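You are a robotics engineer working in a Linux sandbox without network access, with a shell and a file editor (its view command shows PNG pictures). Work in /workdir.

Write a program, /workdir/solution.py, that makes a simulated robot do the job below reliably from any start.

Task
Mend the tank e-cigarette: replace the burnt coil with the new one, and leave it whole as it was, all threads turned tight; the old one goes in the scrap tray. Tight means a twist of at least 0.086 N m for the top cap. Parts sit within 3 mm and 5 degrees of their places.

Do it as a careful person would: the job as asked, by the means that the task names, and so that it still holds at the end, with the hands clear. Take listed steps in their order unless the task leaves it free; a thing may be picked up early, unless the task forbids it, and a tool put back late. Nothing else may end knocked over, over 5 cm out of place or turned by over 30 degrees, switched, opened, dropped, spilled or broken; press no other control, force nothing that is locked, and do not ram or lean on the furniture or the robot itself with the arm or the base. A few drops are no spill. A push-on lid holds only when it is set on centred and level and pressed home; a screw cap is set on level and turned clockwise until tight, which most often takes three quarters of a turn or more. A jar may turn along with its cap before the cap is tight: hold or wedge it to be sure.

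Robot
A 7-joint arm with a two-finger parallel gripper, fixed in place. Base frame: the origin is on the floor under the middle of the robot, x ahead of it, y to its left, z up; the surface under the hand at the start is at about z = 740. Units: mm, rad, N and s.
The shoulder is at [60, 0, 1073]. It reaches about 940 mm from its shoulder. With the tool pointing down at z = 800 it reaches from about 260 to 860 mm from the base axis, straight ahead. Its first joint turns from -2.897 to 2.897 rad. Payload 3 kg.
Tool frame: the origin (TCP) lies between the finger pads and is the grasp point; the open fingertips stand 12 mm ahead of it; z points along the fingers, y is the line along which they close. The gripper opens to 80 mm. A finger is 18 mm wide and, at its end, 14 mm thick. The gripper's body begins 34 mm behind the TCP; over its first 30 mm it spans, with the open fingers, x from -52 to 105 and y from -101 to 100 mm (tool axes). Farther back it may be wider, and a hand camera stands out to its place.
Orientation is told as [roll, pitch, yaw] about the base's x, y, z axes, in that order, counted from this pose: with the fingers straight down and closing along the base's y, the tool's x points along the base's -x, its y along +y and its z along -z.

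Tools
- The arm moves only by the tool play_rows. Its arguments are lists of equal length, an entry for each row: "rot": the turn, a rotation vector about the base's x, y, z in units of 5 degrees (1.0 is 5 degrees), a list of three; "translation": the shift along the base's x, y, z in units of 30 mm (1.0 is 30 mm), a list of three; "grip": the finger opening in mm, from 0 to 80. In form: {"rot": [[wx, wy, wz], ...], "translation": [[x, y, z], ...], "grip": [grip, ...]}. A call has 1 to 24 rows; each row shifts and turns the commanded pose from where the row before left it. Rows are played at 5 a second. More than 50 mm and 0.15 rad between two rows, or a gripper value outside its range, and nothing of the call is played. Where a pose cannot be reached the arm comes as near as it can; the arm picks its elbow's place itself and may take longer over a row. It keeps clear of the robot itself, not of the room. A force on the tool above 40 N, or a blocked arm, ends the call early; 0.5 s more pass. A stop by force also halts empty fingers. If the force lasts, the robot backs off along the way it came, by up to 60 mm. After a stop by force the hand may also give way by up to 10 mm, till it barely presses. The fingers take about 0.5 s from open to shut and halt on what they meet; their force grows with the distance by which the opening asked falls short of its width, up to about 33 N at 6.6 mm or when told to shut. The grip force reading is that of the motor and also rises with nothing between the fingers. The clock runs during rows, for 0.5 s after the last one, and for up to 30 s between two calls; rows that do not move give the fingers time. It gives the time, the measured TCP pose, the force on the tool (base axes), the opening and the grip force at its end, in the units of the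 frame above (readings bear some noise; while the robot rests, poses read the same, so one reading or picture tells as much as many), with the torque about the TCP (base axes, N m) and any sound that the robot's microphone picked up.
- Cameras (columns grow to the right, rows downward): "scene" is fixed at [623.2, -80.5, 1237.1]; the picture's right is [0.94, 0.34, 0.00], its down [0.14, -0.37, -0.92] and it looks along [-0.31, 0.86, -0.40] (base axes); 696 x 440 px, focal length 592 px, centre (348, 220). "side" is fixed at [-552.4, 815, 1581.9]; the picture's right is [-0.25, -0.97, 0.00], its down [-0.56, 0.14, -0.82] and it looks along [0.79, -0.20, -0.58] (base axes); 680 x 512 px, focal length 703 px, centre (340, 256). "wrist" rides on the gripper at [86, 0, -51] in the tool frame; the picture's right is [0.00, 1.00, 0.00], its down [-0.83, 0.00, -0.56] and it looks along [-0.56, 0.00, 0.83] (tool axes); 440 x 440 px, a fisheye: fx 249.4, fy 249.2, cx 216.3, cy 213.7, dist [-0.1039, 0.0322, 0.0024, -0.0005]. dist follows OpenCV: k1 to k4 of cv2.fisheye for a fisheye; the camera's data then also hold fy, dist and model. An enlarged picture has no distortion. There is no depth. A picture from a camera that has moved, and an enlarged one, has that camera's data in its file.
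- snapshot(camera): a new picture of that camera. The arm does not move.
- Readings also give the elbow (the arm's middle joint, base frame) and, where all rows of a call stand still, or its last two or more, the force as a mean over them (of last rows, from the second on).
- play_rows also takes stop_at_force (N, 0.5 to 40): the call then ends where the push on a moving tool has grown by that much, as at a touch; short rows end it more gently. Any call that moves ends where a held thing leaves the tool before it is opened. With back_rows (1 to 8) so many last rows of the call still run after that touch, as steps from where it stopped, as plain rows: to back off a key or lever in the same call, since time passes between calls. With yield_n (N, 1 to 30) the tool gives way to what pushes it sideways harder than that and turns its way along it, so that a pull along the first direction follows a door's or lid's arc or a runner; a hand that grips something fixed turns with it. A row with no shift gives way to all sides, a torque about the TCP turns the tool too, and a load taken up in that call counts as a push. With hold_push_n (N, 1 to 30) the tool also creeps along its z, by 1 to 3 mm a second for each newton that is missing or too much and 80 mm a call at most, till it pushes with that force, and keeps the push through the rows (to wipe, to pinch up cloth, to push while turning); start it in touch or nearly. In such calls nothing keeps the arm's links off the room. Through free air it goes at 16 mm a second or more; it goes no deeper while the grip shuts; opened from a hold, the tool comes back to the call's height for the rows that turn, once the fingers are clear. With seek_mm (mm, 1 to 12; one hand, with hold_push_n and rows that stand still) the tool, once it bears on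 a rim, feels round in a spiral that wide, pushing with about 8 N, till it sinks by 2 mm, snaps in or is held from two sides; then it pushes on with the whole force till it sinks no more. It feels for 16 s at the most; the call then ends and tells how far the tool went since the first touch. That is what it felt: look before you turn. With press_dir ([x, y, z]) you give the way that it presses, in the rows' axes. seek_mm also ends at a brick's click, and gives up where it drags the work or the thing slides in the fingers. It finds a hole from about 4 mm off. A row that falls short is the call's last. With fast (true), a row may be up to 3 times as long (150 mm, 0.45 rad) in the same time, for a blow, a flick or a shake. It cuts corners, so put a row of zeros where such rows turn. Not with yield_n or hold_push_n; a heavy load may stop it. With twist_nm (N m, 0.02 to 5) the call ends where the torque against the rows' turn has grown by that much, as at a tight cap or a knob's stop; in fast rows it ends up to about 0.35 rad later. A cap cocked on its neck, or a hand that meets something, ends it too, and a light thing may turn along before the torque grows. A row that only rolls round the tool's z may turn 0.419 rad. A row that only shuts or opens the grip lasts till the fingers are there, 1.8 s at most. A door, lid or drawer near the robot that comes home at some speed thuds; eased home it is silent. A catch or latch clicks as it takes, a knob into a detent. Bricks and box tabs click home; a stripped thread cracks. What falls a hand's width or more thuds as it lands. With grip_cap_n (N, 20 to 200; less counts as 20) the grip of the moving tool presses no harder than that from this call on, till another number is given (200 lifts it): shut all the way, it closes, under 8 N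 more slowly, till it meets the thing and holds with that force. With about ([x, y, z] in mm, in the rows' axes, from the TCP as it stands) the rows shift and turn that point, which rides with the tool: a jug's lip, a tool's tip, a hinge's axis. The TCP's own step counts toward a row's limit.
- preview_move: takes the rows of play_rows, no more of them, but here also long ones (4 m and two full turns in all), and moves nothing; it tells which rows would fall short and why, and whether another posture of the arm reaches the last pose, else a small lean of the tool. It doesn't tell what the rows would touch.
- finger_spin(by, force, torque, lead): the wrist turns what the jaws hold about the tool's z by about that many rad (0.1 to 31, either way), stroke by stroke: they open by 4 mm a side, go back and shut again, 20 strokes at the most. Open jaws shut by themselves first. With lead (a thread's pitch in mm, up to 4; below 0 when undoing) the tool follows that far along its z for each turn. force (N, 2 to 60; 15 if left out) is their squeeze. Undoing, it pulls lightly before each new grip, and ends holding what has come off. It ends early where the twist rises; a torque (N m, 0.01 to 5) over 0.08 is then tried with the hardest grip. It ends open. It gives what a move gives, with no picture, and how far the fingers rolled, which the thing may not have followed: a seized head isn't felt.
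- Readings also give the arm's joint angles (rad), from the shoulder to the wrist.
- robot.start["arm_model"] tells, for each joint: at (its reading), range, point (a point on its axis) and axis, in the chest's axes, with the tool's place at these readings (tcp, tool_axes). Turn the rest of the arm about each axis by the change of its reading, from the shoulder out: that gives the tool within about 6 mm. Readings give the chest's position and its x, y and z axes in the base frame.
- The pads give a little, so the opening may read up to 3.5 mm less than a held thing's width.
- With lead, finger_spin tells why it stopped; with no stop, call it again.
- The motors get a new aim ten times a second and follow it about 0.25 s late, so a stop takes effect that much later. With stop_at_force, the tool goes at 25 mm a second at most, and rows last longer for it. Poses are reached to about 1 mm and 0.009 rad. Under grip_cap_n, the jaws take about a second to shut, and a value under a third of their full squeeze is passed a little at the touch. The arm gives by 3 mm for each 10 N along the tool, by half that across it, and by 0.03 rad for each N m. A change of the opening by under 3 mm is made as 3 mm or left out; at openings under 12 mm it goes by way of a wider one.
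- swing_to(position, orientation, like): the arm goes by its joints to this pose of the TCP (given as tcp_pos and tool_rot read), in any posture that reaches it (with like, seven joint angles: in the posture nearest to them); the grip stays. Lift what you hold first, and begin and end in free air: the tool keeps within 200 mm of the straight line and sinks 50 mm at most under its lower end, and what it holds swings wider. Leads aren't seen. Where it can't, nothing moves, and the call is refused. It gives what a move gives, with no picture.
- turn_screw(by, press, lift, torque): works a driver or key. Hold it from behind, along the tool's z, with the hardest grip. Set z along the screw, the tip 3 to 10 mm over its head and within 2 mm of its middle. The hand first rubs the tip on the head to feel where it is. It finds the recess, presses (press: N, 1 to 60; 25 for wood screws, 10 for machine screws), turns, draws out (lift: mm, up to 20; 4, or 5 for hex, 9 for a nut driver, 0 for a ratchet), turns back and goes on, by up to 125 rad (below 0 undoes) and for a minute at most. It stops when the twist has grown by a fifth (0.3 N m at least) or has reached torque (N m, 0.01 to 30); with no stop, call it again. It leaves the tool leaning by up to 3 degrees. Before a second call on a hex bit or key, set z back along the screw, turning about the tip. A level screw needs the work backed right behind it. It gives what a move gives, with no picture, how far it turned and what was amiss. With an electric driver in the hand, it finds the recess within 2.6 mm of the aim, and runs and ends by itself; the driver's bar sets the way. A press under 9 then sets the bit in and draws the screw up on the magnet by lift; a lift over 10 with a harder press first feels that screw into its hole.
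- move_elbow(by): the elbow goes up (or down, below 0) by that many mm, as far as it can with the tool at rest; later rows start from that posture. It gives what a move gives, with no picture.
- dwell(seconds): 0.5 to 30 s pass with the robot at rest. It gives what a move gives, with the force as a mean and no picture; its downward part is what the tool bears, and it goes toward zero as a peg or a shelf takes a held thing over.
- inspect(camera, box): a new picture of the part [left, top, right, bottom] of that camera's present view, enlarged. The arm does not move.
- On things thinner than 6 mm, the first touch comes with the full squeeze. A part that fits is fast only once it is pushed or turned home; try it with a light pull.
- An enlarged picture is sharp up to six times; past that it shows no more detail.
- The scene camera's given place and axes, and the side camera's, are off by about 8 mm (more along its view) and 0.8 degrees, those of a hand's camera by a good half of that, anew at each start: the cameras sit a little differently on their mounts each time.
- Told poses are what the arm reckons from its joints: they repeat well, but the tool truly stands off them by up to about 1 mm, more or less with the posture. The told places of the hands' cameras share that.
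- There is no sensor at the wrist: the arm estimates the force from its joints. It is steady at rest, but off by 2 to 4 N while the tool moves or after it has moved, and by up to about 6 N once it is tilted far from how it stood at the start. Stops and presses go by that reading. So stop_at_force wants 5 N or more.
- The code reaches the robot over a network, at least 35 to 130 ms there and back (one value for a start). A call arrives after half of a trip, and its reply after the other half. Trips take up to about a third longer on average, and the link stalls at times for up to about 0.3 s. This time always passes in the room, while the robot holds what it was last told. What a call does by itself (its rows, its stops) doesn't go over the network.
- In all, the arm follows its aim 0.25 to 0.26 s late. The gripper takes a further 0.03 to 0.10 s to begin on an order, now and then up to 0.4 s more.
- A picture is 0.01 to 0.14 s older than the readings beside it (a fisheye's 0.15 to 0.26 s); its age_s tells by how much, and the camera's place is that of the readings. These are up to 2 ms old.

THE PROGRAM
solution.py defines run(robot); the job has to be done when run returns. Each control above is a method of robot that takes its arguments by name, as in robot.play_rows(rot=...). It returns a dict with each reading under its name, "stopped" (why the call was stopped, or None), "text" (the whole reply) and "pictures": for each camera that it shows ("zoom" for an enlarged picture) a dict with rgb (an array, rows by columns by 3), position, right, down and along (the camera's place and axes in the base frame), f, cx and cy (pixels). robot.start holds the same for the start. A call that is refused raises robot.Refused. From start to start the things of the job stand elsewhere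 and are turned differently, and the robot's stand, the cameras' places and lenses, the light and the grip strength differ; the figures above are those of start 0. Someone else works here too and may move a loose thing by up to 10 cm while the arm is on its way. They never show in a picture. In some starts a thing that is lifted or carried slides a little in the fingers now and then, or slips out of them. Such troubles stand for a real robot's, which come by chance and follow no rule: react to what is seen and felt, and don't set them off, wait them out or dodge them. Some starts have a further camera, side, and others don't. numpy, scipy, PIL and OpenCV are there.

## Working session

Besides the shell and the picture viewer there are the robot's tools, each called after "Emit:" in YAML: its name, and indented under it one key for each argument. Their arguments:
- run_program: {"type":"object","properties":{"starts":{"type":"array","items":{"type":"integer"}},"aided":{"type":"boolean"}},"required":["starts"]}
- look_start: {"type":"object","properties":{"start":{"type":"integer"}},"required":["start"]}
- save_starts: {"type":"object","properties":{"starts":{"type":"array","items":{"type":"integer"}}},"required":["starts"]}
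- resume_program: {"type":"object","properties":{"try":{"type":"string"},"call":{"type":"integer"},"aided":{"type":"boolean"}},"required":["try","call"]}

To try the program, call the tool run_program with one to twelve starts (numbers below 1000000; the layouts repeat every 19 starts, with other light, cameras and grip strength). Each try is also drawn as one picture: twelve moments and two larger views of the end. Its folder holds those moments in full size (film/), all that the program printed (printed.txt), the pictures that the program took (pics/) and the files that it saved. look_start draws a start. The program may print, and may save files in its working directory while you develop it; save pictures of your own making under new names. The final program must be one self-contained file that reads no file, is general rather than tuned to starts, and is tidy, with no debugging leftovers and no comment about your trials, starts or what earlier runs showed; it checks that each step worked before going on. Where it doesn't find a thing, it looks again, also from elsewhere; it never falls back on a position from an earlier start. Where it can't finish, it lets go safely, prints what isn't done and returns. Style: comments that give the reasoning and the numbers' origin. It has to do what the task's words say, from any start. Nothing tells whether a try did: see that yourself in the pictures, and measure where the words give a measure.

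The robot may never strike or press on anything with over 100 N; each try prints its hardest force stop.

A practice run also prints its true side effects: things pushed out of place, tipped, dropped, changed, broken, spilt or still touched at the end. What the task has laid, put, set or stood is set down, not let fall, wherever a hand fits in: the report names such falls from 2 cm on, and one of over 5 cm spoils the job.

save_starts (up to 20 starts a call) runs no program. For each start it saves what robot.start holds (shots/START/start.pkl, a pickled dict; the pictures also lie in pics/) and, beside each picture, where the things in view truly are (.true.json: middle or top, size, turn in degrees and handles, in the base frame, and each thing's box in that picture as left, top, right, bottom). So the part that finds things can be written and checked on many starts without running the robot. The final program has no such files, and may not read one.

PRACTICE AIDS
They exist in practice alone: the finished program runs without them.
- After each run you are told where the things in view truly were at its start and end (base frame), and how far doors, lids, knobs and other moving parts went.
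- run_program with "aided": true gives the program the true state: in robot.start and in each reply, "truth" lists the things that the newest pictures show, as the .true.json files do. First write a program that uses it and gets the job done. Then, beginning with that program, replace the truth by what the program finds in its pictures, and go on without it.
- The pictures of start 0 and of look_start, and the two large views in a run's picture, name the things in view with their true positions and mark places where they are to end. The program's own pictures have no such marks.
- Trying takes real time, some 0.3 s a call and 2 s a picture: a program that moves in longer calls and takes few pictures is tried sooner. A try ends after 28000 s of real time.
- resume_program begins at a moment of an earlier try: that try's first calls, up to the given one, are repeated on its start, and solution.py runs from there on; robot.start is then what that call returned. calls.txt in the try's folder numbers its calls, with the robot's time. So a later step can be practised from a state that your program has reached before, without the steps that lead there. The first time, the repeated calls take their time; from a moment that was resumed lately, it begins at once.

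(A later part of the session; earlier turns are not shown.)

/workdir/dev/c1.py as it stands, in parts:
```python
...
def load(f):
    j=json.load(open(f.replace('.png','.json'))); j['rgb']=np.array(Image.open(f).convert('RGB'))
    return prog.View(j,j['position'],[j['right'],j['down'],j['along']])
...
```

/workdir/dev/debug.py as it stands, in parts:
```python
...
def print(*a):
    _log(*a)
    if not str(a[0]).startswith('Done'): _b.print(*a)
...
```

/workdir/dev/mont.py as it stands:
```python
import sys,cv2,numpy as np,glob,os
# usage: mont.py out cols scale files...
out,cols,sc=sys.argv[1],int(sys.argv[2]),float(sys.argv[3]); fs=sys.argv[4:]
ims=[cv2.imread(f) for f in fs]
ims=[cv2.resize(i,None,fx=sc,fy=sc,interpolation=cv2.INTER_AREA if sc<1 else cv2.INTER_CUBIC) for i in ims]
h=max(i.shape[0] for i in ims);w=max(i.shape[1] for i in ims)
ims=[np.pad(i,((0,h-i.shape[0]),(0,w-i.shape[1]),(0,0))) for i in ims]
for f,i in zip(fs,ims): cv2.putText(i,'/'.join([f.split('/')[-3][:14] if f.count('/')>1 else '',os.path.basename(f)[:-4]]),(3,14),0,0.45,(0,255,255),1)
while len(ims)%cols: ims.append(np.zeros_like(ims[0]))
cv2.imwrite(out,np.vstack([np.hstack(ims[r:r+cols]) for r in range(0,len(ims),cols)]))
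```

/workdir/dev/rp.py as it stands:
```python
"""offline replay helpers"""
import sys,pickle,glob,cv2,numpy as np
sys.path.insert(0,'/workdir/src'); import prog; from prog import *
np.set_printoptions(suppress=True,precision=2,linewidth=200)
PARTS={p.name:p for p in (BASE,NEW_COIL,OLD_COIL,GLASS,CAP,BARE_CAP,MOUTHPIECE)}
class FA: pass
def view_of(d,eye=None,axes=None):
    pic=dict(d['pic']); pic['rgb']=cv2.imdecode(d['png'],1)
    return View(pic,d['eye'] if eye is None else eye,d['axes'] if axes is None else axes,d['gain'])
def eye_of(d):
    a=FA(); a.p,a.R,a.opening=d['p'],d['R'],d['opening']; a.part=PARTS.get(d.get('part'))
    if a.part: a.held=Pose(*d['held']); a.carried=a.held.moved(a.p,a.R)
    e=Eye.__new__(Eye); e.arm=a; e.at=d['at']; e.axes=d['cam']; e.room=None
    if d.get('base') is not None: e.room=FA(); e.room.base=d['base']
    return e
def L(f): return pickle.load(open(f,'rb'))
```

```bash
cd /workdir; echo == 508; grep -B9 -A5 "made out" runs/039_start508/log.txt | cut -c1-170; echo == 511; grep -B7 -A0 "slipped" runs/039_start511/log.txt | cut -c1-200; grep -B12 -A12 "made out" runs/039_start511/log.txt | cut -c1-170
```

```text
== 508
   fit029 new coil   n=5 reach=10 foot [377.72 742.53 745.95] axis [-0.828  0.558 -0.059] edges 0.82 colour 0.99  (8.9 px/mm, 0.4s)
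111 t=199 play_r n=2  p=[368.2, 747.3, 794.5] q7=0.33 o=35.9 F=[-0.1, 1.8, -0.3] 
112 t=201 play_r n=8 {'stop_at_force': 9} p=[368.3, 746.9, 754.8] q7=0.33 o=35.9 F=[0.0, 2.0, -0.2] 
   fit030 new coil   n=5 reach=4 foot [377.73 742.42 747.05] axis [-0.827  0.56  -0.059] edges 0.80 colour 0.97  (10.6 px/mm, 0.4s)
114 t=204 play_r n=3 {'grip_cap_n': 33} p=[368.4, 746.9, 754.5] q7=0.33 o=20.4 F=[0.1, 2.1, -1.1] 
115 t=204 play_r n=2  p=[368.3, 746.7, 766.5] q7=0.33 o=20.4 F=[0.1, 0.8, -0.6] 
   fit031 new coil   n=3 reach=4 foot [377.34 741.88 759.78] axis [-0.829  0.558 -0.026] edges 0.40 colour 0.98  (10.3 px/mm, 0.3s)
   fit032 new coil   n=19 reach=12 foot [380.86 746.56 757.64] axis [-0.832  0.554 -0.019] edges 0.33 colour 0.96  (9.7 px/mm, 0.7s)
118 t=208 play_r n=3  p=[368.2, 746.7, 766.5] q7=0.33 o=20.4 F=[0.3, 0.9, -0.6] 
While trying to put the new coil on: the new coil can't be made out in the fingers.
   fit033 new coil   n=3 reach=4 foot [377.6  742.54 759.5 ] axis [-0.831  0.554 -0.044] edges 0.69 colour 0.99  (10.2 px/mm, 0.3s)
      held [  0.02 -10.14   7.2 ] [0.015 0.999 0.043]
121 t=211 play_r n=8  p=[305.5, 640.6, 766.9] q7=0.21 o=20.3 F=[-0.1, -0.3, -0.1] 
   fit034 new coil   n=3 reach=4 foot [315.7  638.72 759.97] axis [-0.932  0.357 -0.059] edges 0.81 colour 0.93  (10.1 px/mm, 0.2s)
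      held [ -0.14 -10.21   7.17] [0.019 0.998 0.059]
== 511
169 t=293 play_r n=8 {'stop_at_force': 9} p=[260.6, 672.7, 773.4] q7=0.87 o=39.9 F=[-0.4, 1.6, -0.6] 
   fit051 top cap    n=1 reach=4 foot [260.58 672.97 740.38] axis [-0.005 -0.004  1.   ] edges 0.84 colour 0.98  (5.0 px/mm, 0.1s)
171 t=294 play_r n=3 {'grip_cap_n': 33} p=[260.7, 672.7, 773.5] q7=0.87 o=25.1 F=[0.1, 1.8, -0.6] 
172 t=295 play_r n=2  p=[260.8, 672.9, 785.7] q7=0.86 o=25.1 F=[1.2, 1.6, -0.2] 
   fit052 top cap    n=3 reach=4 foot [260.72 673.03 752.5 ] axis [-0.003 -0.006  1.   ] edges 0.80 colour 1.00  (4.7 px/mm, 0.3s)
      held [-0.06  0.12 33.2 ] [ 0.007 -0.003 -1.   ]
174 t=298 play_r n=12  p=[308.8, 654.1, 922.4] q7=0.46 o=0.0 F=[-0.2, 1.0, 0.1] heard: thud stopped in row 8: the held thing left the tool; the commanded pose is now the measured one
While trying to put the top cap on: the top cap slipped.
   fit062 top cap    n=5 reach=4 foot [440.4  780.73 753.59] axis [ 0.057 -0.998 -0.006] edges 0.82 colour 0.54  (5.3 px/mm, 0.5s)
199 t=344 play_r n=3  p=[441.7, 749.8, 759.4] q7=-0.29 o=45.9 F=[0.0, 1.3, -0.9] 
200 t=345 play_r n=2  p=[441.7, 749.8, 759.3] q7=-0.29 o=45.9 F=[0.1, 1.3, -1.0] out of reach, approached as far as the arm can: row 1 (row 1: the arm is stretched; short
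201 t=346 play_r n=2  p=[441.0, 750.7, 758.5] q7=-0.28 o=45.9 F=[-0.4, 0.1, -0.1] 
202 t=347 play_r n=2  p=[441.3, 749.9, 758.6] q7=-0.28 o=45.9 F=[1.4, 1.8, -0.4] 
203 t=348 play_r n=2  p=[441.3, 749.8, 758.6] q7=-0.28 o=45.9 F=[1.6, 1.8, -0.4] out of reach, approached as far as the arm can: row 1 (row 1: the arm is stretched; short
204 t=349 play_r n=2  p=[440.7, 750.7, 759.6] q7=-0.28 o=45.9 F=[1.6, 1.3, -0.1] 
205 t=352 play_r n=3 {'grip_cap_n': 33} p=[440.7, 750.6, 759.3] q7=-0.28 o=26.7 F=[1.2, 1.3, 0.3] 
206 t=352 play_r n=2  p=[441.8, 751.6, 771.5] q7=-0.30 o=26.7 F=[-0.2, 1.5, -0.8] 
   fit063 top cap    n=3 reach=4 foot [448.62 784.9  763.8 ] axis [-0.202 -0.979  0.023] edges 0.22 colour 0.54  (6.8 px/mm, 0.3s)
   fit064 top cap    n=19 reach=12 foot [448.59 784.78 763.87] axis [-0.202 -0.979  0.023] edges 0.20 colour 0.53  (6.8 px/mm, 1.1s)
209 t=356 play_r n=3  p=[441.7, 751.5, 771.1] q7=-0.30 o=26.7 F=[-0.2, 1.5, -0.8] 
While trying to put the top cap on: the top cap can't be made out in the fingers.
   fit065 top cap    n=3 reach=4 foot [448.49 784.7  763.43] axis [-0.201 -0.979  0.024] edges 0.27 colour 0.52  (6.8 px/mm, 0.3s)
   fit066 top cap    n=19 reach=12 foot [448.49 784.7  763.42] axis [-0.201 -0.979  0.024] edges 0.25 colour 0.52  (6.8 px/mm, 0.9s)
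212 t=359 play_r n=3  p=[441.7, 751.5, 771.1] q7=-0.30 o=26.7 F=[-0.2, 1.5, -0.8] 
   fit067 top cap    n=3 reach=4 foot [448.46 784.71 763.43] axis [-0.2   -0.979  0.022] edges 0.23 colour 0.52  (6.8 px/mm, 0.4s)
   fit068 top cap    n=19 reach=12 foot [448.56 784.93 763.4 ] axis [-0.202 -0.979  0.022] edges 0.22 colour 0.52  (6.8 px/mm, 1.1s)
215 t=362 play_r n=3  p=[441.7, 751.5, 771.1] q7=-0.30 o=26.7 F=[-0.2, 1.4, -0.8] 
216 t=365 play_r n=9 {'stop_at_force': 8} p=[441.3, 751.0, 758.8] q7=-0.30 o=25.1 F=[-1.9, 1.0, 5.5] 
217 t=366 play_r n=3  p=[441.3, 750.9, 758.9] q7=-0.30 o=38.9 F=[-0.8, 1.4, -0.3] 
218 t=368 play_r n=3  p=[441.4, 750.9, 758.9] q7=-0.30 o=53.1 F=[-0.8, 1.4, -0.3] 
219 t=369 play_r n=3  p=[441.5, 751.4, 799.1] q7=-0.29 o=53.1 F=[0.1, 1.7, 0.8] 
220 t=372 play_r n=10  p=[441.2, 749.6, 1030.5] q7=-0.27 o=53.1 F=[0.9, 1.6, -1.2] out of reach, approached as far as the arm can: row 9 (row 9: the arm is stretched; sho
221 t=374 play_r n=8  p=[306.1, 536.5, 1059.8] q7=0.01 o=53.1 F=[-0.2, 1.4, 0.0] 
```

```bash
cd /workdir; a=runs/039_start508; b=runs/039_start511; python dev/mont.py /tmp/m.png 4 0.7 $a/fit031.jpg $a/fit033.jpg $b/fit062.jpg $b/fit063.jpg; python - <<'E'
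import sys; sys.path.insert(0,'dev')
from rp import *
for f,n in [('039_start508/fit031','new coil'),('039_start511/fit062','top cap'),('039_start511/fit063','top cap')]:
    d=L('runs/'+f+'.pkl'); t=d['truth'][n]; print(f,d['p'],d['R'][:,1],'guess',d['guesses'][len(d['guesses'])//2][:2],t['centre'],t['yaw'],t['tilt'])
E
sed -n '/fit06[01]/,/fit062/p' $b/log.txt | cut -c1-150; sed -n '/^221 /,/^262 /p' $b/log.txt | grep -v "n=74" | cut -c1-170 | head -40
```

```text
039_start508/fit031 [368.3 746.7 766.5] [-0.83  0.56  0.  ] guess (array([377.82, 742.16, 758.42]), array([-0.83,  0.56,  0.  ])) [369.0, 748.0, 759.0] 146.0 94
039_start511/fit062 [423.3 722.8 758.1] [-0.95  0.33  0.  ] guess (array([443.39, 781.81, 753.2 ]), array([-0.04, -1.  , -0.01])) [441.0, 763.0, 753.0] -85.0 90
039_start511/fit063 [441.8 751.6 771.5] [-0.98  0.2   0.  ] guess (array([447.93, 781.28, 765.79]), array([-0.2 , -0.98, -0.01])) [442.0, 764.0, 765.0] -179.0 90
   fit060 top cap    n=74 reach=14 foot [441.24 782.73 753.51] axis [ 0.06  -0.998 -0.009] edges 0.77 colour 0.67  (3.5 px/mm, 3.2s)
194 t=328 play_r n=14  p=[418.2, 714.6, 1058.7] q7=-0.05 o=45.9 F=[0.2, 1.5, 0.3] out of reach, approached as far as the arm can: row 3 (row 3: the ar
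   fit061 top cap    n=5 reach=10 foot [440.87 781.78 753.2 ] axis [ 0.059 -0.998 -0.01 ] edges 0.75 colour 0.67  (3.4 px/mm, 0.7s)
196 t=330 play_r n=3  p=[423.3, 722.5, 1058.6] q7=-0.10 o=45.9 F=[0.0, 0.7, -1.1] out of reach, approached as far as the arm can: row 1 (row 1: the ar
197 t=342 play_r n=24 {'stop_at_force': 9} p=[423.3, 722.8, 758.1] q7=-0.10 o=45.9 F=[0.4, 0.0, -0.1] 
   fit062 top cap    n=5 reach=4 foot [440.4  780.73 753.59] axis [ 0.057 -0.998 -0.006] edges 0.82 colour 0.54  (5.3 px/mm, 0.5s)
221 t=374 play_r n=8  p=[306.1, 536.5, 1059.8] q7=0.01 o=53.1 F=[-0.2, 1.4, 0.0] 
226 t=386 play_r n=17  p=[407.5, 698.2, 1059.5] q7=0.01 o=60.1 F=[1.2, 2.4, 0.4] out of reach, approached as far as the arm can: row 8 (row 8: the arm is stretched; short
231 t=391 play_r n=14  p=[428.4, 729.9, 1059.1] q7=-0.17 o=39.9 F=[0.2, 1.5, 0.2] out of reach, approached as far as the arm can: row 4 (row 4: the arm is stretched; shor
   fit073 top cap    n=5 reach=10 foot [447.82 779.78 753.47] axis [-0.225 -0.974 -0.011] edges 0.71 colour 0.74  (3.2 px/mm, 0.6s)
233 t=393 play_r n=2  p=[430.6, 732.6, 1058.4] q7=-0.18 o=39.9 F=[0.1, 1.8, 0.2] out of reach, approached as far as the arm can: row 1 (row 1: the arm is stretched; short
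234 t=406 play_r n=24 {'stop_at_force': 9} p=[430.2, 732.6, 759.2] q7=-0.19 o=39.9 F=[0.0, 1.6, -1.2] 
   fit074 top cap    n=5 reach=4 foot [447.3  777.38 753.88] axis [-0.223 -0.975 -0.006] edges 0.80 colour 0.03  (7.2 px/mm, 0.5s)
236 t=407 play_r n=2  p=[441.7, 748.8, 757.2] q7=-0.28 o=39.9 F=[0.5, 1.4, 0.3] 
237 t=408 play_r n=2  p=[440.3, 749.2, 759.9] q7=-0.27 o=39.9 F=[0.4, 1.7, -0.4] 
238 t=410 play_r n=3 {'grip_cap_n': 33} p=[440.3, 749.3, 759.9] q7=-0.27 o=25.1 F=[0.5, 1.7, -0.5] 
239 t=411 play_r n=2  p=[440.1, 748.8, 772.1] q7=-0.27 o=25.1 F=[0.9, 1.4, -1.3] 
   fit075 top cap    n=3 reach=4 foot [446.71 777.12 765.39] axis [-0.229 -0.973 -0.003] edges 0.77 colour 0.12  (6.9 px/mm, 0.3s)
      held [-26.51  -0.12  13.72] [ 0.969  0.006 -0.246]
242 t=417 play_r n=22  p=[284.8, 488.2, 771.3] q7=0.02 o=25.1 F=[-0.4, 3.2, -1.4] 
   fit076 top cap    n=3 reach=4 foot [296.93 514.6  761.28] axis [-0.418 -0.906  0.062] edges 0.77 colour 0.00  (6.8 px/mm, 0.3s)
      held [-25.65  -0.12  16.93] [ 0.951  0.005 -0.308]
244 t=418 play_r n=2  p=[284.6, 488.0, 771.6] q7=0.04 o=25.1 F=[0.5, 2.3, -1.3] 
245 t=420 play_r n=6 {'stop_at_force': 6} p=[284.6, 488.0, 761.1] q7=0.04 o=25.1 F=[1.4, 2.6, 2.1] 
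246 t=422 play_r n=3  p=[284.6, 488.1, 760.2] q7=0.04 o=38.9 F=[0.8, 1.5, -0.4] 
247 t=423 play_r n=3  p=[284.2, 487.6, 799.6] q7=0.03 o=38.9 F=[0.4, 3.0, -0.2] 
248 t=425 play_r n=9  p=[287.0, 491.5, 890.8] q7=0.01 o=60.1 F=[0.0, 2.0, -1.5] 
252 t=431 play_r n=7  p=[286.2, 490.9, 798.1] q7=0.00 o=39.9 F=[1.1, 2.5, 0.2] 
   fit078 top cap    n=5 reach=10 foot [297.35 514.96 753.15] axis [-0.429 -0.903 -0.007] edges 0.81 colour 0.93  (5.1 px/mm, 0.7s)
254 t=432 play_r n=2  p=[284.8, 489.6, 798.1] q7=0.00 o=39.9 F=[1.5, 1.5, 0.2] 
255 t=435 play_r n=8 {'stop_at_force': 9} p=[285.3, 489.7, 759.5] q7=0.01 o=39.9 F=[1.1, 1.4, -0.2] 
   fit079 top cap    n=5 reach=4 foot [297.43 515.08 753.5 ] axis [-0.428 -0.904 -0.007] edges 0.82 colour 0.93  (6.3 px/mm, 0.5s)
257 t=437 play_r n=3 {'grip_cap_n': 33} p=[285.2, 489.6, 759.5] q7=0.01 o=25.1 F=[1.3, 1.0, -0.9] 
258 t=438 play_r n=2  p=[285.3, 489.5, 771.3] q7=0.01 o=25.1 F=[1.8, 2.0, -2.1] 
   fit080 top cap    n=3 reach=4 foot [297.36 514.85 764.83] axis [-0.43  -0.903 -0.004] edges 0.85 colour 0.97  (5.9 px/mm, 0.3s)
      held [-28.1    0.12   6.36] [ 1.    -0.004  0.008]
260 t=444 play_r n=24  p=[345.4, 608.1, 917.5] q7=0.87 o=25.1 F=[-1.0, 1.6, 1.6] 
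261 t=446 play_r n=7  p=[355.6, 630.3, 917.2] q7=0.56 o=25.1 F=[1.2, 4.4, -0.3] 
262 t=447 play_r n=2  p=[356.5, 630.7, 917.2] q7=0.56 o=25.1 F=[-0.4, 3.4, 0.4] 
```

View /tmp/m.png

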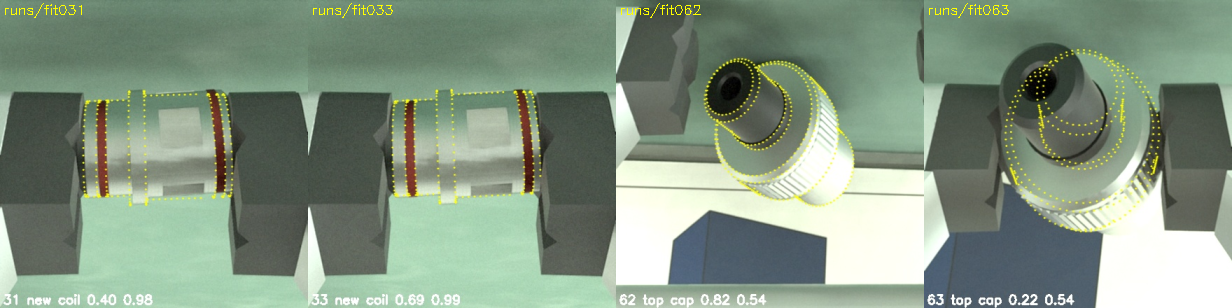

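```bash
cd /workdir; python - <<'E'
import pickle,numpy as np
np.set_printoptions(suppress=True,precision=2)
for s in (0,511,519,500,502,20):
    d=pickle.load(open(f'shots/{s}/start.pkl','rb')); m=d['arm_model']
    print(s,d['chest position'],[np.array(j['point']) for j in m['joints'][:2]] if 'joints' in m else list(m))
print(m)
E
grep -h "out of reach" runs/0[23]*/log.txt | sed 's/.*p=\[\([^]]*\)\].*/\1/' | tr -d , | awk '{printf "%d,%d,%d r=%.0f; ",$1,$2,$3,sqrt(($1-60)^2+$2^2)}' | cut -c1-900; echo; grep -h -m1 "out of reach" runs/039_start511/log.txt | cut -c80-400
```

```text
0 [-0.1, -0.1, 1073.0] ['at', 'range', 'point', 'axis', 'slides', 'tcp', 'tool_axes']
511 [-0.1, -0.1, 1072.8] ['at', 'range', 'point', 'axis', 'slides', 'tcp', 'tool_axes']
519 [0.0, 0.1, 1073.1] ['at', 'range', 'point', 'axis', 'slides', 'tcp', 'tool_axes']
500 [0.0, -0.1, 1072.9] ['at', 'range', 'point', 'axis', 'slides', 'tcp', 'tool_axes']
502 [0.0, -0.0, 1073.0] ['at', 'range', 'point', 'axis', 'slides', 'tcp', 'tool_axes']
20 [0.0, -0.0, 1072.9] ['at', 'range', 'point', 'axis', 'slides', 'tcp', 'tool_axes']
{'at': [0.92625, -0.25063, 0.75939, 2.2904, 0.20054, 1.04318, 1.56748], 'range': [[-2.86234, 2.86234], [-1.72788, 1.72788], [-2.86234, 2.86234], [0.10472, 3.03687], [-2.86234, 2.86234], [-0.57596, 3.12414], [-3.64774, 2.07694]], 'point': [[60.0, 0.0, 0.0], [60.0, 0.0, 0.0], [12.9, -62.7, 306.1], [2.3, 17.8, 321.0], [-13.2, 390.4, 197.6], [-13.2, 390.4, 197.6], [-13.1, 478.4, 90.6]], 'axis': [[0.0, 0.0, 1.0], [-0.7993, 0.6009, 0.0], [-0.149, -0.1983, 0.9688], [-0.9805, -0.0974, -0.1708], [0.0018, 0.8641, -0.5032], [-1.0, 0.0029, 0.0014], [-0.0014, 0.0003, -1.0]], 'slides': [False, False, False, False, False, False, False], 'tcp': [-13.2, 478.4, -9.4], 'tool_axes': [[-1.0, -0.0004, 0.0014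], [-0.0004, 1.0, 0.0003], [-0.0014, 0.0003, -1.0]]}
480,658,1060 r=781; 644,518,1059 r=781; 197,791,796 r=803; 394,626,889 r=710; 393,626,889 r=710; 393,624,771 r=708; 392,624,772 r=707; 391,622,771 r=706; 390,621,770 r=704; 391,621,770 r=704; 391,620,770 r=704; 390,619,769 r=702; 390,619,941 r=702; 394,627,890 r=711; 394,627,890 r=711; 393,624,772 r=708; 392,623,772 r=707; 392,623,772 r=706; 391,622,771 r=705; 391,621,770 r=704; 391,621,770 r=704; 390,620,770 r=703; 390,620,941 r=703; 395,628,889 r=712; 393,626,889 r=710; 392,624,777 r=707; 392,623,776 r=707; 392,622,776 r=706; 391,622,776 r=705; 391,621,775 r=704; 390,621,774 r=704; 390,619,773 r=702; 389,619,944 r=701; 394,626,890 r=710; 393,626,890 r=710; 393,624,773 r=708; 392,623,772 r=707; 391,623,772 r=706; 391,622,771 r=705; 391,621,770 r=704; 391,621,770 r=704; 391,620,769 r=703; 389,618,951 r=701; 394,627,890 r=711; 393,627,890 r=710; 393,624,778 r=708; 393,625,778 r=708; 392,6

3] out of reach, approached as far as the arm can: row 8 (row 8: the arm is stretched; short by 12.0 mm and 0.0 rad)
```

```bash
cd /workdir; wc -l src/prog.py; sed -n 1,420p src/prog.py
```

```text
1394 src/prog.py
"""Replace the burnt coil of a tank e-cigarette.

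The tank is a stack: a base on the battery, the coil pushed into the base, the glass set over it and
the top cap screwed down on both. The cap and the glass are taken off and stood on the table, the burnt
coil is twisted out and set in the tray, and the stack is built up again with the new coil.

All parts are turned, so each is found by fitting its circles and walls to an enlarged picture from the
hand's camera. Each step looks before it grips, looks again at what it holds, and is checked afterwards;
a part that was moved or has slipped is searched for and taken up as it lies.
Units are mm, rad and N. Sizes of the parts and of the hand were measured in close pictures.
"""
from collections import namedtuple
from contextlib import suppress
from functools import cached_property, lru_cache

import cv2
import numpy as np
from scipy.spatial.transform import Rotation

UP = np.array([0.0, 0.0, 1.0])
TABLE = 740.0  # the height of the work surface
TRAY_FLOOR = TABLE + 4
TABLE_RGB = np.array([75.0, 100.0, 80.0])  # pictures are balanced so that the table has this colour
SHOULDER = np.array([60.0, 0.0])

# The hand, in tool axes. Boxes are (lowest corner, highest corner).
CAMERA_AT = np.array([86.0, 0.0, -51.0])
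CAMERA_AXES = np.array([[0, 1, 0], [-0.82687, 0, -0.56239], [-0.56239, 0, 0.82687]])
PALM = [((-30, -101, -100), (30, 101, -34)), ((-52, -22, -90), (-28, 22, -44))]
PALM_IN_SIGHT = [((-17, -101, -100), (17, 101, -34))]  # the camera sees past its rounded edge
CAMERA_AND_WRIST = [((30, -18, -90), (105, 18, -44)), ((-55, -55, -230), (55, 55, -100))]
GROOVES = np.array([0.0, 0.0, 5.5])  # the pads' V-grooves cross here, and centre a round part

# Pointing level, the hand reaches the tank when it comes in 55 degrees askew to the arm. It gets
# there without running the last joint into its stop by way of a yaw of -1 rad. Both count from the arm.
LEVEL_YAW = np.radians(55 - 180)
YAW_BEFORE_LEVEL = -1.0

# The task asks for 0.086 N m. The wrist's torque is only an estimate, so ask for twice that.
TIGHT = 0.17
THREAD_PITCH = 0.85
TRIES = 10


class Mishap(Exception):
    """A step went wrong in a way that a fresh look and another try may put right."""


class Stuck(Exception):
    """The job can't be finished."""


def unit(v):
    return v / np.maximum(np.linalg.norm(v, axis=-1, keepdims=True), 1e-9)


def turn(rotvec):
    return Rotation.from_rotvec(rotvec).as_matrix()


def heading(angle):
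    return np.array([np.cos(angle), np.sin(angle), 0.0])


def azimuth(point):
    return np.arctan2(*(point[:2] - SHOULDER)[::-1])


def wrap_near(angle, other):
    return other + (angle - other + np.pi) % (2 * np.pi) - np.pi


def tool_axes(yaw, pitch=0.0):
    """At pitch 0 the fingers point down and the camera sits opposite the heading `yaw`."""
    return turn(yaw * UP) @ turn([0, pitch, 0]) @ np.diag([-1.0, 1.0, -1.0])


def ramp(x, zero, one):
    """A soft threshold: 0 at `zero`, 1 at `one` and beyond."""
    return np.clip((x - zero) / (one - zero), 0, 1)


def sample(image, px):
    """The image's values at a 2-D array of pixel positions; 0 outside it."""
    px = np.clip(px, -9, 9999).astype(np.float32)
    return cv2.remap(image, px[..., 0], px[..., 1], cv2.INTER_LINEAR)


def opened(mask, width):
    """What is left of a mask where a disc of this width, in pixels, fits into it."""
    inner = cv2.distanceTransform(mask.astype(np.uint8), cv2.DIST_L2, 5) > width / 2
    return mask & (cv2.distanceTransform((~inner).astype(np.uint8), cv2.DIST_L2, 5) <= width / 2 + 1)


def behind_boxes(points, eye, boxes):
    """Which points the boxes hide from the eye; all in the boxes' axes."""
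    hidden = np.zeros(points.shape[:-1], bool)
    with np.errstate(divide="ignore", invalid="ignore"):
        for low, high in boxes:
            a, b = (low - points) / (eye - points), (high - points) / (eye - points)
            hidden |= np.maximum(np.minimum(a, b).max(-1), 0) < np.minimum(np.maximum(a, b).min(-1), 1)
    return hidden


# ---------------------------------------------------------------- pictures

def balance(rgb, gain=None):
    """The gains for red, green and blue that give the table, as a grey card, its set colour.

    Warm or cold light trades red for blue, but the table stays 15 % greener than the mean of the two.
    With a rough gain known, it can be told from the amber glass as well.
    """
    few = cv2.blur(rgb, (5, 5))[::4, ::4].reshape(-1, 3) + 1.0
    if gain is None:
        r, g, b = np.log(few).T
        table, gain = (g - (r + b) / 2 > 0.085) & (r - g < 0.1) & (g > 3), np.ones(3)
    else:
        r, g, b = np.log(few * gain).T
        table = (r - g < -0.12) & (b - g < -0.02) & (g > 3)
    return TABLE_RGB / np.median(few[table] - 1, axis=0) if table.mean() > 0.08 else gain


class View:
    """A picture with its camera's pose; the rows of `axes` are right, down and along."""

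    def __init__(self, pic, eye, axes, gain=None):
        self.eye, self.axes = np.array(eye), np.array(axes)
        self.focal = np.array([pic["f"], pic.get("fy", pic["f"])])
        self.centre = np.array([pic["cx"], pic["cy"]])
        self.dist = pic["dist"] if pic.get("model") == "fisheye" else None
        self.gain = balance(pic["rgb"], balance(pic["rgb"]) if gain is None else gain)
        self.rgb = (pic["rgb"] * self.gain).astype(np.float32)

    def project(self, points):
        q = (points - self.eye) @ self.axes.T
        if self.dist is None:
            flat = q[..., :2] / np.maximum(q[..., 2:], 1e-6)
        else:
            angle = np.arctan2(np.linalg.norm(q[..., :2], axis=-1, keepdims=True), q[..., 2:])
            flat = unit(q[..., :2]) * angle * np.polyval([*self.dist[::-1], 1], angle ** 2)
        return flat * self.focal + self.centre

    def on_level(self, px, z):
        """The points at height z that these pixels show; nan where a ray doesn't fall."""
        flat = (np.asarray(px, float).reshape(-1, 2) - self.centre) / self.focal
        if self.dist is None:
            rays = np.c_[flat, np.ones(len(flat))]
        else:
            bent = angle = np.linalg.norm(flat, axis=1, keepdims=True)
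            for _ in range(8):
                angle = bent / np.polyval([*self.dist[::-1], 1], angle ** 2)
            rays = np.c_[unit(flat) * np.sin(angle), np.cos(angle)]
        rays = unit(rays @ self.axes)
        return self.eye + rays * (z - self.eye[2]) / np.where(rays[:, 2:] < -0.1, rays[:, 2:], np.nan)

    def scale(self, point):
        """Pixels per mm at a point."""
        offset = point - self.eye
        return self.focal[0] / (offset @ self.axes[2] if self.dist is None else np.linalg.norm(offset))

    def shows(self, px):
        inside = ((px > 4) & (px < np.array(self.rgb.shape[1::-1]) - 5)).all(-1)
        # The corners of a fisheye picture are black.
        return inside if self.dist is None else inside & (np.linalg.norm(px - self.centre, axis=-1) < 235)

    @cached_property
    def colours(self):
        """How well each pixel fits each colour, 0 to 1.

        Log ratios of the channels don't change with shade. As (red/green, blue/green) they read about:
        table (-0.27, -0.2), O-rings (1.1, 0), tray (0.85, -0.6), glass (-0.1, -0.35), battery (-0.6, 0.45).
        """
        r, g, b = np.log(cv2.GaussianBlur(self.rgb, (0, 0), 0.8) + 6).transpose(2, 0, 1)
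        warm, cool, light = r - g, b - g, np.exp((r + g + b) / 3) - 6
        return {
            "green": ramp(warm, -0.10, -0.18) * ramp(cool, 0.02, -0.06) * ramp(cool, -0.52, -0.42),
            "blue": ramp(cool, 0.12, 0.26) * ramp(warm, -0.15, -0.30),
            "orange": ramp(warm, 0.45, 0.60) * ramp(cool, -0.20, -0.32),
            "red": ramp(warm, 0.25, 0.50) * ramp(cool + 0.25 * warm, -0.20, -0.05),
            "reddish": ramp(warm, 0.15, 0.35),  # an O-ring, also in dim light
            "amber": ramp(warm - cool, 0.03, 0.15) * ramp(warm, 0.40, 0.25),
            "dark": ramp(light, 65, 45) * ramp(warm, -0.25, -0.15),
            "pale": ramp(light, 45, 65) * ramp(warm, 0.35, 0.2),
        }

    def blobs(self, colour):
        """The pixels, as (column, row), of each patch of a colour."""
        mask = cv2.morphologyEx((self.colours[colour] > 0.5).astype(np.uint8), cv2.MORPH_CLOSE, np.ones((3, 3)))
        count, labels, stats, _ = cv2.connectedComponentsWithStats(mask)
        return [np.argwhere(labels == k)[:, ::-1] for k in range(1, count) if stats[k, cv2.CC_STAT_AREA] > 25]

    @cached_property
    def slopes(self):
        smooth = cv2.GaussianBlur(self.rgb, (0, 0), 1.1)
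        return cv2.Sobel(smooth, -1, 1, 0) / 8, cv2.Sobel(smooth, -1, 0, 1) / 8

    @cached_property
    def grain(self):
        """The slope that noise alone gives: most of a picture is plain surface."""
        return 0.2 + float(np.percentile(np.linalg.norm(np.dstack(self.slopes), axis=2), 30))

    @cached_property
    def crests(self):
        """Thin edges, as vectors at twice their normal's angle so that polarity doesn't count."""
        gx, gy = self.slopes
        double = np.dstack([(gx * gx - gy * gy).sum(2), 2 * (gx * gy).sum(2)])
        strength = np.sqrt(np.linalg.norm(double, axis=2))
        angle = np.arctan2(double[..., 1], double[..., 0]) / 2
        normal = np.dstack([np.cos(angle), np.sin(angle)])
        px = np.dstack(np.meshgrid(np.arange(gx.shape[1]), np.arange(gx.shape[0])))
        near, far = ([sample(strength, px + side * step * normal) for side in (-1, 1)] for step in (1, 3))
        # Shading slopes as well, but evenly; an edge stands out from the slope 3 px beside it.
        rise = np.maximum(strength - np.minimum(*far), 0) * (strength >= np.maximum(*near))
        return (unit(double) * (rise ** 2 / (rise ** 2 + (1.5 * self.grain) ** 2))[..., None]).astype(np.float32)

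    def normals(self, points, tangents):
        """Where points of a contour lie in the picture, and the contour's normals there."""
        px = self.project(points)
        along = unit(self.project(points + 0.1 * tangents) - px)
        return px, np.c_[along[:, 1], -along[:, 0]]

    def edges(self, px, normals, reach):
        """The best edge within `reach` pixels along each normal: its distance and its weight."""
        steps = np.linspace(-reach, reach, 2 * int(3 * reach) + 1)
        gx, gy = (sample(s, px[:, None] + steps[:, None] * normals[:, None]) for s in self.slopes)
        across = np.linalg.norm(gx * normals[:, None, :1] + gy * normals[:, None, 1:], axis=2)
        clean = (across ** 2 / ((gx * gx + gy * gy).sum(2) + 2 * self.grain ** 2)) ** 2
        peak = np.zeros(across.shape, bool)
        peak[:, 1:-1] = (across[:, 1:-1] >= across[:, :-2]) & (across[:, 1:-1] > across[:, 2:])
        best = (peak * np.sqrt(across) * clean * np.exp(-(steps / reach) ** 2)).argmax(1)
        return steps[best], (peak * clean)[np.arange(len(px)), best]


# ---------------------------------------------------------------- models, and fitting them to pictures

class Pose:
    """Where a part is: the middle of its lower end, and its axis toward the upper end.

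    `side`, a direction across the axis, matters only for what isn't round.
    """

    def __init__(self, foot, axis=UP, side=(0, 0, 0)):
        self.foot, self.axis, self.side = np.array(foot, float), unit(np.array(axis, float)), np.array(side, float)

    def at(self, z):
        return self.foot + z * self.axis

    def moved(self, shift, R=np.eye(3), about=np.zeros(3)):
        return Pose(about + R @ (self.foot - about) + shift, R @ self.axis, R @ self.side)


class Part:
    """A turned part, with z along its axis from its lower end.

    outline: (z, r) of its outside; rims: (r, z) of circles that show as edges; walls: (r, from z, to z)
    of cylinders; marks: (colour, r, z) of coloured circles, the most telling one first; slopes: those
    of its axis when it lies on its side; after: the part that goes on the tank before it; seat: the
    height of its lower end over the base's; hold: the z at which the pads take it; squeeze: their force.
    """

    def __init__(self, name, outline, rims, walls, marks, slopes=(0,), after=None, seat=0.0, hold=0.0, squeeze=33):
        self.name, self.outline = name, np.array(outline, float)
        self.rims, self.walls, self.marks, self.slopes = rims, walls, marks, slopes
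        self.after, self.seat, self.hold, self.squeeze = after, seat, hold, squeeze
        self.length, self.radius = self.outline.max(0)
        self.top = seat + self.length

    def middle(self, pose):
        return pose.at(self.length / 2)

    def flipped(self, pose):
        return Pose(pose.at(self.length), -pose.axis)

    def surface(self, pose):
        """Points on the part's outside."""
        across = np.linalg.svd(pose.axis[None])[2][1:]
        circle = np.array([heading(a)[:2] for a in np.linspace(0, 2 * np.pi, 16, endpoint=False)]) @ across
        return np.concatenate([pose.at(z) + r * circle for z, r in self.outline])

    def hides(self, pose, points, eye):
        """Which of these points the part hides from the eye."""
        rays = unit(eye - points)
        size = np.hypot(self.length / 2, self.radius)
        first = np.maximum(0.6, ((self.middle(pose) - points) * rays).sum(1) - size)
        sight = (points - pose.foot)[:, None] + rays[:, None] * (first[:, None] + np.arange(0, 2 * size, 0.8))[..., None]
        z = sight @ pose.axis
        r = np.linalg.norm(sight - z[..., None] * pose.axis, axis=-1)
        return (r < np.interp(z, *self.outline.T, left=0, right=0) - 0.3).any(1)

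    def drawing(self, pose, view, screen):
        """What the view should show: contour points with their tangents, and points by colour."""
        to_eye = view.eye - pose.foot
        front = unit(to_eye - pose.axis * (to_eye @ pose.axis))
        side = np.cross(pose.axis, front)

        def on_wall(r, z, angle):
            out = np.cos(angle)[:, None] * front + np.sin(angle)[:, None] * side
            return pose.foot + np.reshape(z, (-1, 1)) * pose.axis + r * out, np.cross(pose.axis, out)

        def seen(points):
            return ~(self.hides(pose, points, view.eye) | screen(points))

        lines = [on_wall(r, z, np.linspace(-np.pi, np.pi, int(5 * r) + 12, endpoint=False)) for r, z in self.rims]
        for r, low, high in self.walls:
            z = np.arange(low, high, 0.8)
            grazing = np.full(len(z), np.arccos(r / max(to_eye @ front, r)))
            lines += [(on_wall(r, z, s * grazing)[0], np.tile(pose.axis, (len(z), 1))) for s in (-1, 1)]
        points, tangents = (np.concatenate(each) for each in zip(*lines))
        # Only the near side of a mark: toward its ends it blurs into the background.
        marks = [(colour, on_wall(r, z, np.linspace(-1, 1, 15))[0]) for colour, r, z in self.marks]
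        marks = [(colour, p[seen(p)]) for colour, p in marks]
        keep = seen(points)
        return points[keep], tangents[keep], [(colour, p) for colour, p in marks if len(p) > 2]


class Fingers:
    """The straight edges of the black pads and the white fingers; the pose is the tool's."""

    # For one finger, in tool axes, with y counted outward from the pad's face.
    EDGES = [((8.47, 9.53, -2), (8.47, 9.53, 10)), ((6.75, 1.5, 11.37), (6.75, 8.5, 11.37)),
             ((6, 8.26, -5.38), (-7, 8.26, -5.38)), ((-9.17, 1.43, -5), (-9.87, 6.93, -4.85)),
             ((7.92, 14.78, -2), (7.87, 14.78, 9))]
    MARKS = [("dark", (8.4, 7, -2), (8.4, 7, 10)), ("pale", (8.2, 12, -2), (8.2, 12, 10))]
    length = 8.0

    def __init__(self, opening):
        self.opening = opening

    def middle(self, pose):
        return pose.at(self.length / 2)

    def drawing(self, pose, view, screen):
        R = np.c_[np.cross(pose.side, pose.axis), pose.side, pose.axis]

        def both(a, b):
            line = np.linspace(a, b, 12) + [0, self.opening / 2, 0]
            return pose.foot + np.array([line, line * [1, -1, 1]]) @ R.T

        lines = np.concatenate([both(a, b) for a, b in self.EDGES])
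        tangents = unit(np.gradient(lines, axis=1))
        marks = [(colour, both(a, b).reshape(-1, 3)) for colour, a, b in self.MARKS]
        return lines.reshape(-1, 3), tangents.reshape(-1, 3), marks


BASE = Part(
    "base",
    outline=[(0, 13), (8.6, 12.9), (8.61, 10.35), (10.75, 10.35), (12.05, 9.05), (12.06, 7.45), (15.2, 7.45)],
    rims=[(13, -0.35), (12.92, 8.6), (10.53, 9.36), (10.33, 10.75), (9.06, 12.04), (7.48, 16)],
    walls=[(13.2, 1, 6)], marks=[("reddish", 10.45, 10.05)])
COIL = dict(
    outline=[(0, 5.3), (0.7, 6.05), (6.65, 6.05), (6.66, 7.2), (8.8, 7.2), (8.81, 6.58), (20.1, 6.58), (20.9, 5.8)],
    rims=[(6.03, 0.7), (6.1, 2.37), (6.08, 3.63), (7.21, 6.67), (7.21, 8.8), (6.6, 17.95), (6.57, 19.2), (6.51, 20.1),
          (5.04, 20.9), (2.52, 20.9)],
    walls=[(6.06, 1, 6), (6.58, 9, 17)], slopes=[-0.055], after=BASE, seat=9.1, hold=16.3)
NEW_COIL = Part("new coil", marks=[("red", 6.6, 18.6), ("red", 6.1, 3), ("pale", 6.58, 16.5)], **COIL)
OLD_COIL = Part("burnt coil", marks=[("dark", 6.58, 16.5)], **COIL)
GLASS = Part(
    "glass", outline=[(0, 12.7), (24.9, 12.7)], rims=[(12.76, 0.78), (12.7, 24.92), (11.17, 24.93)],
    walls=[(12.68, 1, 23)], marks=[("amber", 11.9, 24.93), ("amber", 12.7, 12.5)],
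    after=NEW_COIL, seat=8.4, hold=15.0, squeeze=20)
# The top cap carries the mouthpiece, which is only pushed in and may come out if the cap falls.
STEEL_OUTLINE = [(0, 9.4), (20.4, 9.4), (20.45, 13), (33.4, 13), (34.4, 12)]
STEEL_RIMS = [(9.4, 0), (13, 20.42), (12.98, 33.37), (11.97, 34.41)]
STEEL_WALLS = [(9.42, 1, 19), (13.27, 21, 31)]
STEEL = dict(slopes=[0, 0.19], after=GLASS, seat=12.35, hold=28.0)
CAP = Part(
    "top cap", outline=STEEL_OUTLINE + [(34.41, 7), (37.4, 7), (37.41, 6.5), (49.4, 6.5), (50.4, 5.5)],
    rims=STEEL_RIMS + [(6.98, 34.43), (7, 37.43), (6.48, 49.43), (5.48, 50.46)],
    walls=STEEL_WALLS + [(6.45, 38, 48)], marks=[("dark", 6.5, 43)], **STEEL)
BARE_CAP = Part(
    "bare top cap", outline=STEEL_OUTLINE, rims=STEEL_RIMS + [(5, 34.4)], walls=STEEL_WALLS,
    marks=[("pale", 13, 27)], **STEEL)
MOUTHPIECE = Part(
    "mouthpiece", outline=[(0, 3.2), (0.8, 4), (6, 4), (6.01, 7), (9, 7), (9.01, 6.5), (21, 6.5), (22, 5.5)],
    rims=[(3.2, 0), (7, 6), (7, 9), (6.48, 21), (5.48, 22)], walls=[(4, 1, 5.5), (6.45, 10, 20)],
    marks=[("dark", 6.5, 15)], slopes=[-0.042], after=BARE_CAP, seat=CAP.seat + 28.4, hold=16.3)
CAPS = (CAP, BARE_CAP)
BASE_HEIGHT = 85.3  # the battery's top over the table


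def guises(part):
    return CAPS if part in CAPS else (part,)


def landmark(part):
    """What to watch under a part on the tank. The glass is centred by the base, not by the coil."""
    return BASE if part is GLASS else part.after


class Fit(namedtuple("Fit", "pose edges colour")):
    """A pose, with the shares of the contour and of the marks that the picture shows there.

    Straight edges of other things match up to two thirds of a contour, but not its colours too. Glare
    on the table can spoil the colours, though they alone tell the two coils apart.
    """

    @property
    def likely(self):
        return self.edges > (0.47 if self.colour > 0.35 else 0.7)

    @property
    def certain(self):
        return self.edges > 0.55 and self.colour > 0.35


def colour_share(view, marks, shifts):
    """How well the marks show after each shift. Every colour has to, on one of its marks at least."""
    best = {}
    for colour, points in marks:
        share = sample(view.colours[colour], view.project(points + shifts[:, None])).mean(1)
        best[colour] = np.maximum(share, best.get(colour, 0))
    return np.prod(list(best.values()), axis=0) ** (1 / len(best)) if best else np.zeros(len(shifts))


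def search(view, model, guesses, frame, reach, screen):
    """Slide each guess along the first two columns of `frame`; the poses that fit best come first.

    The parts have many parallel rims 1 to 3 mm apart, so just following the nearest edges from a rough
    guess would often end one rim off.
    """
```

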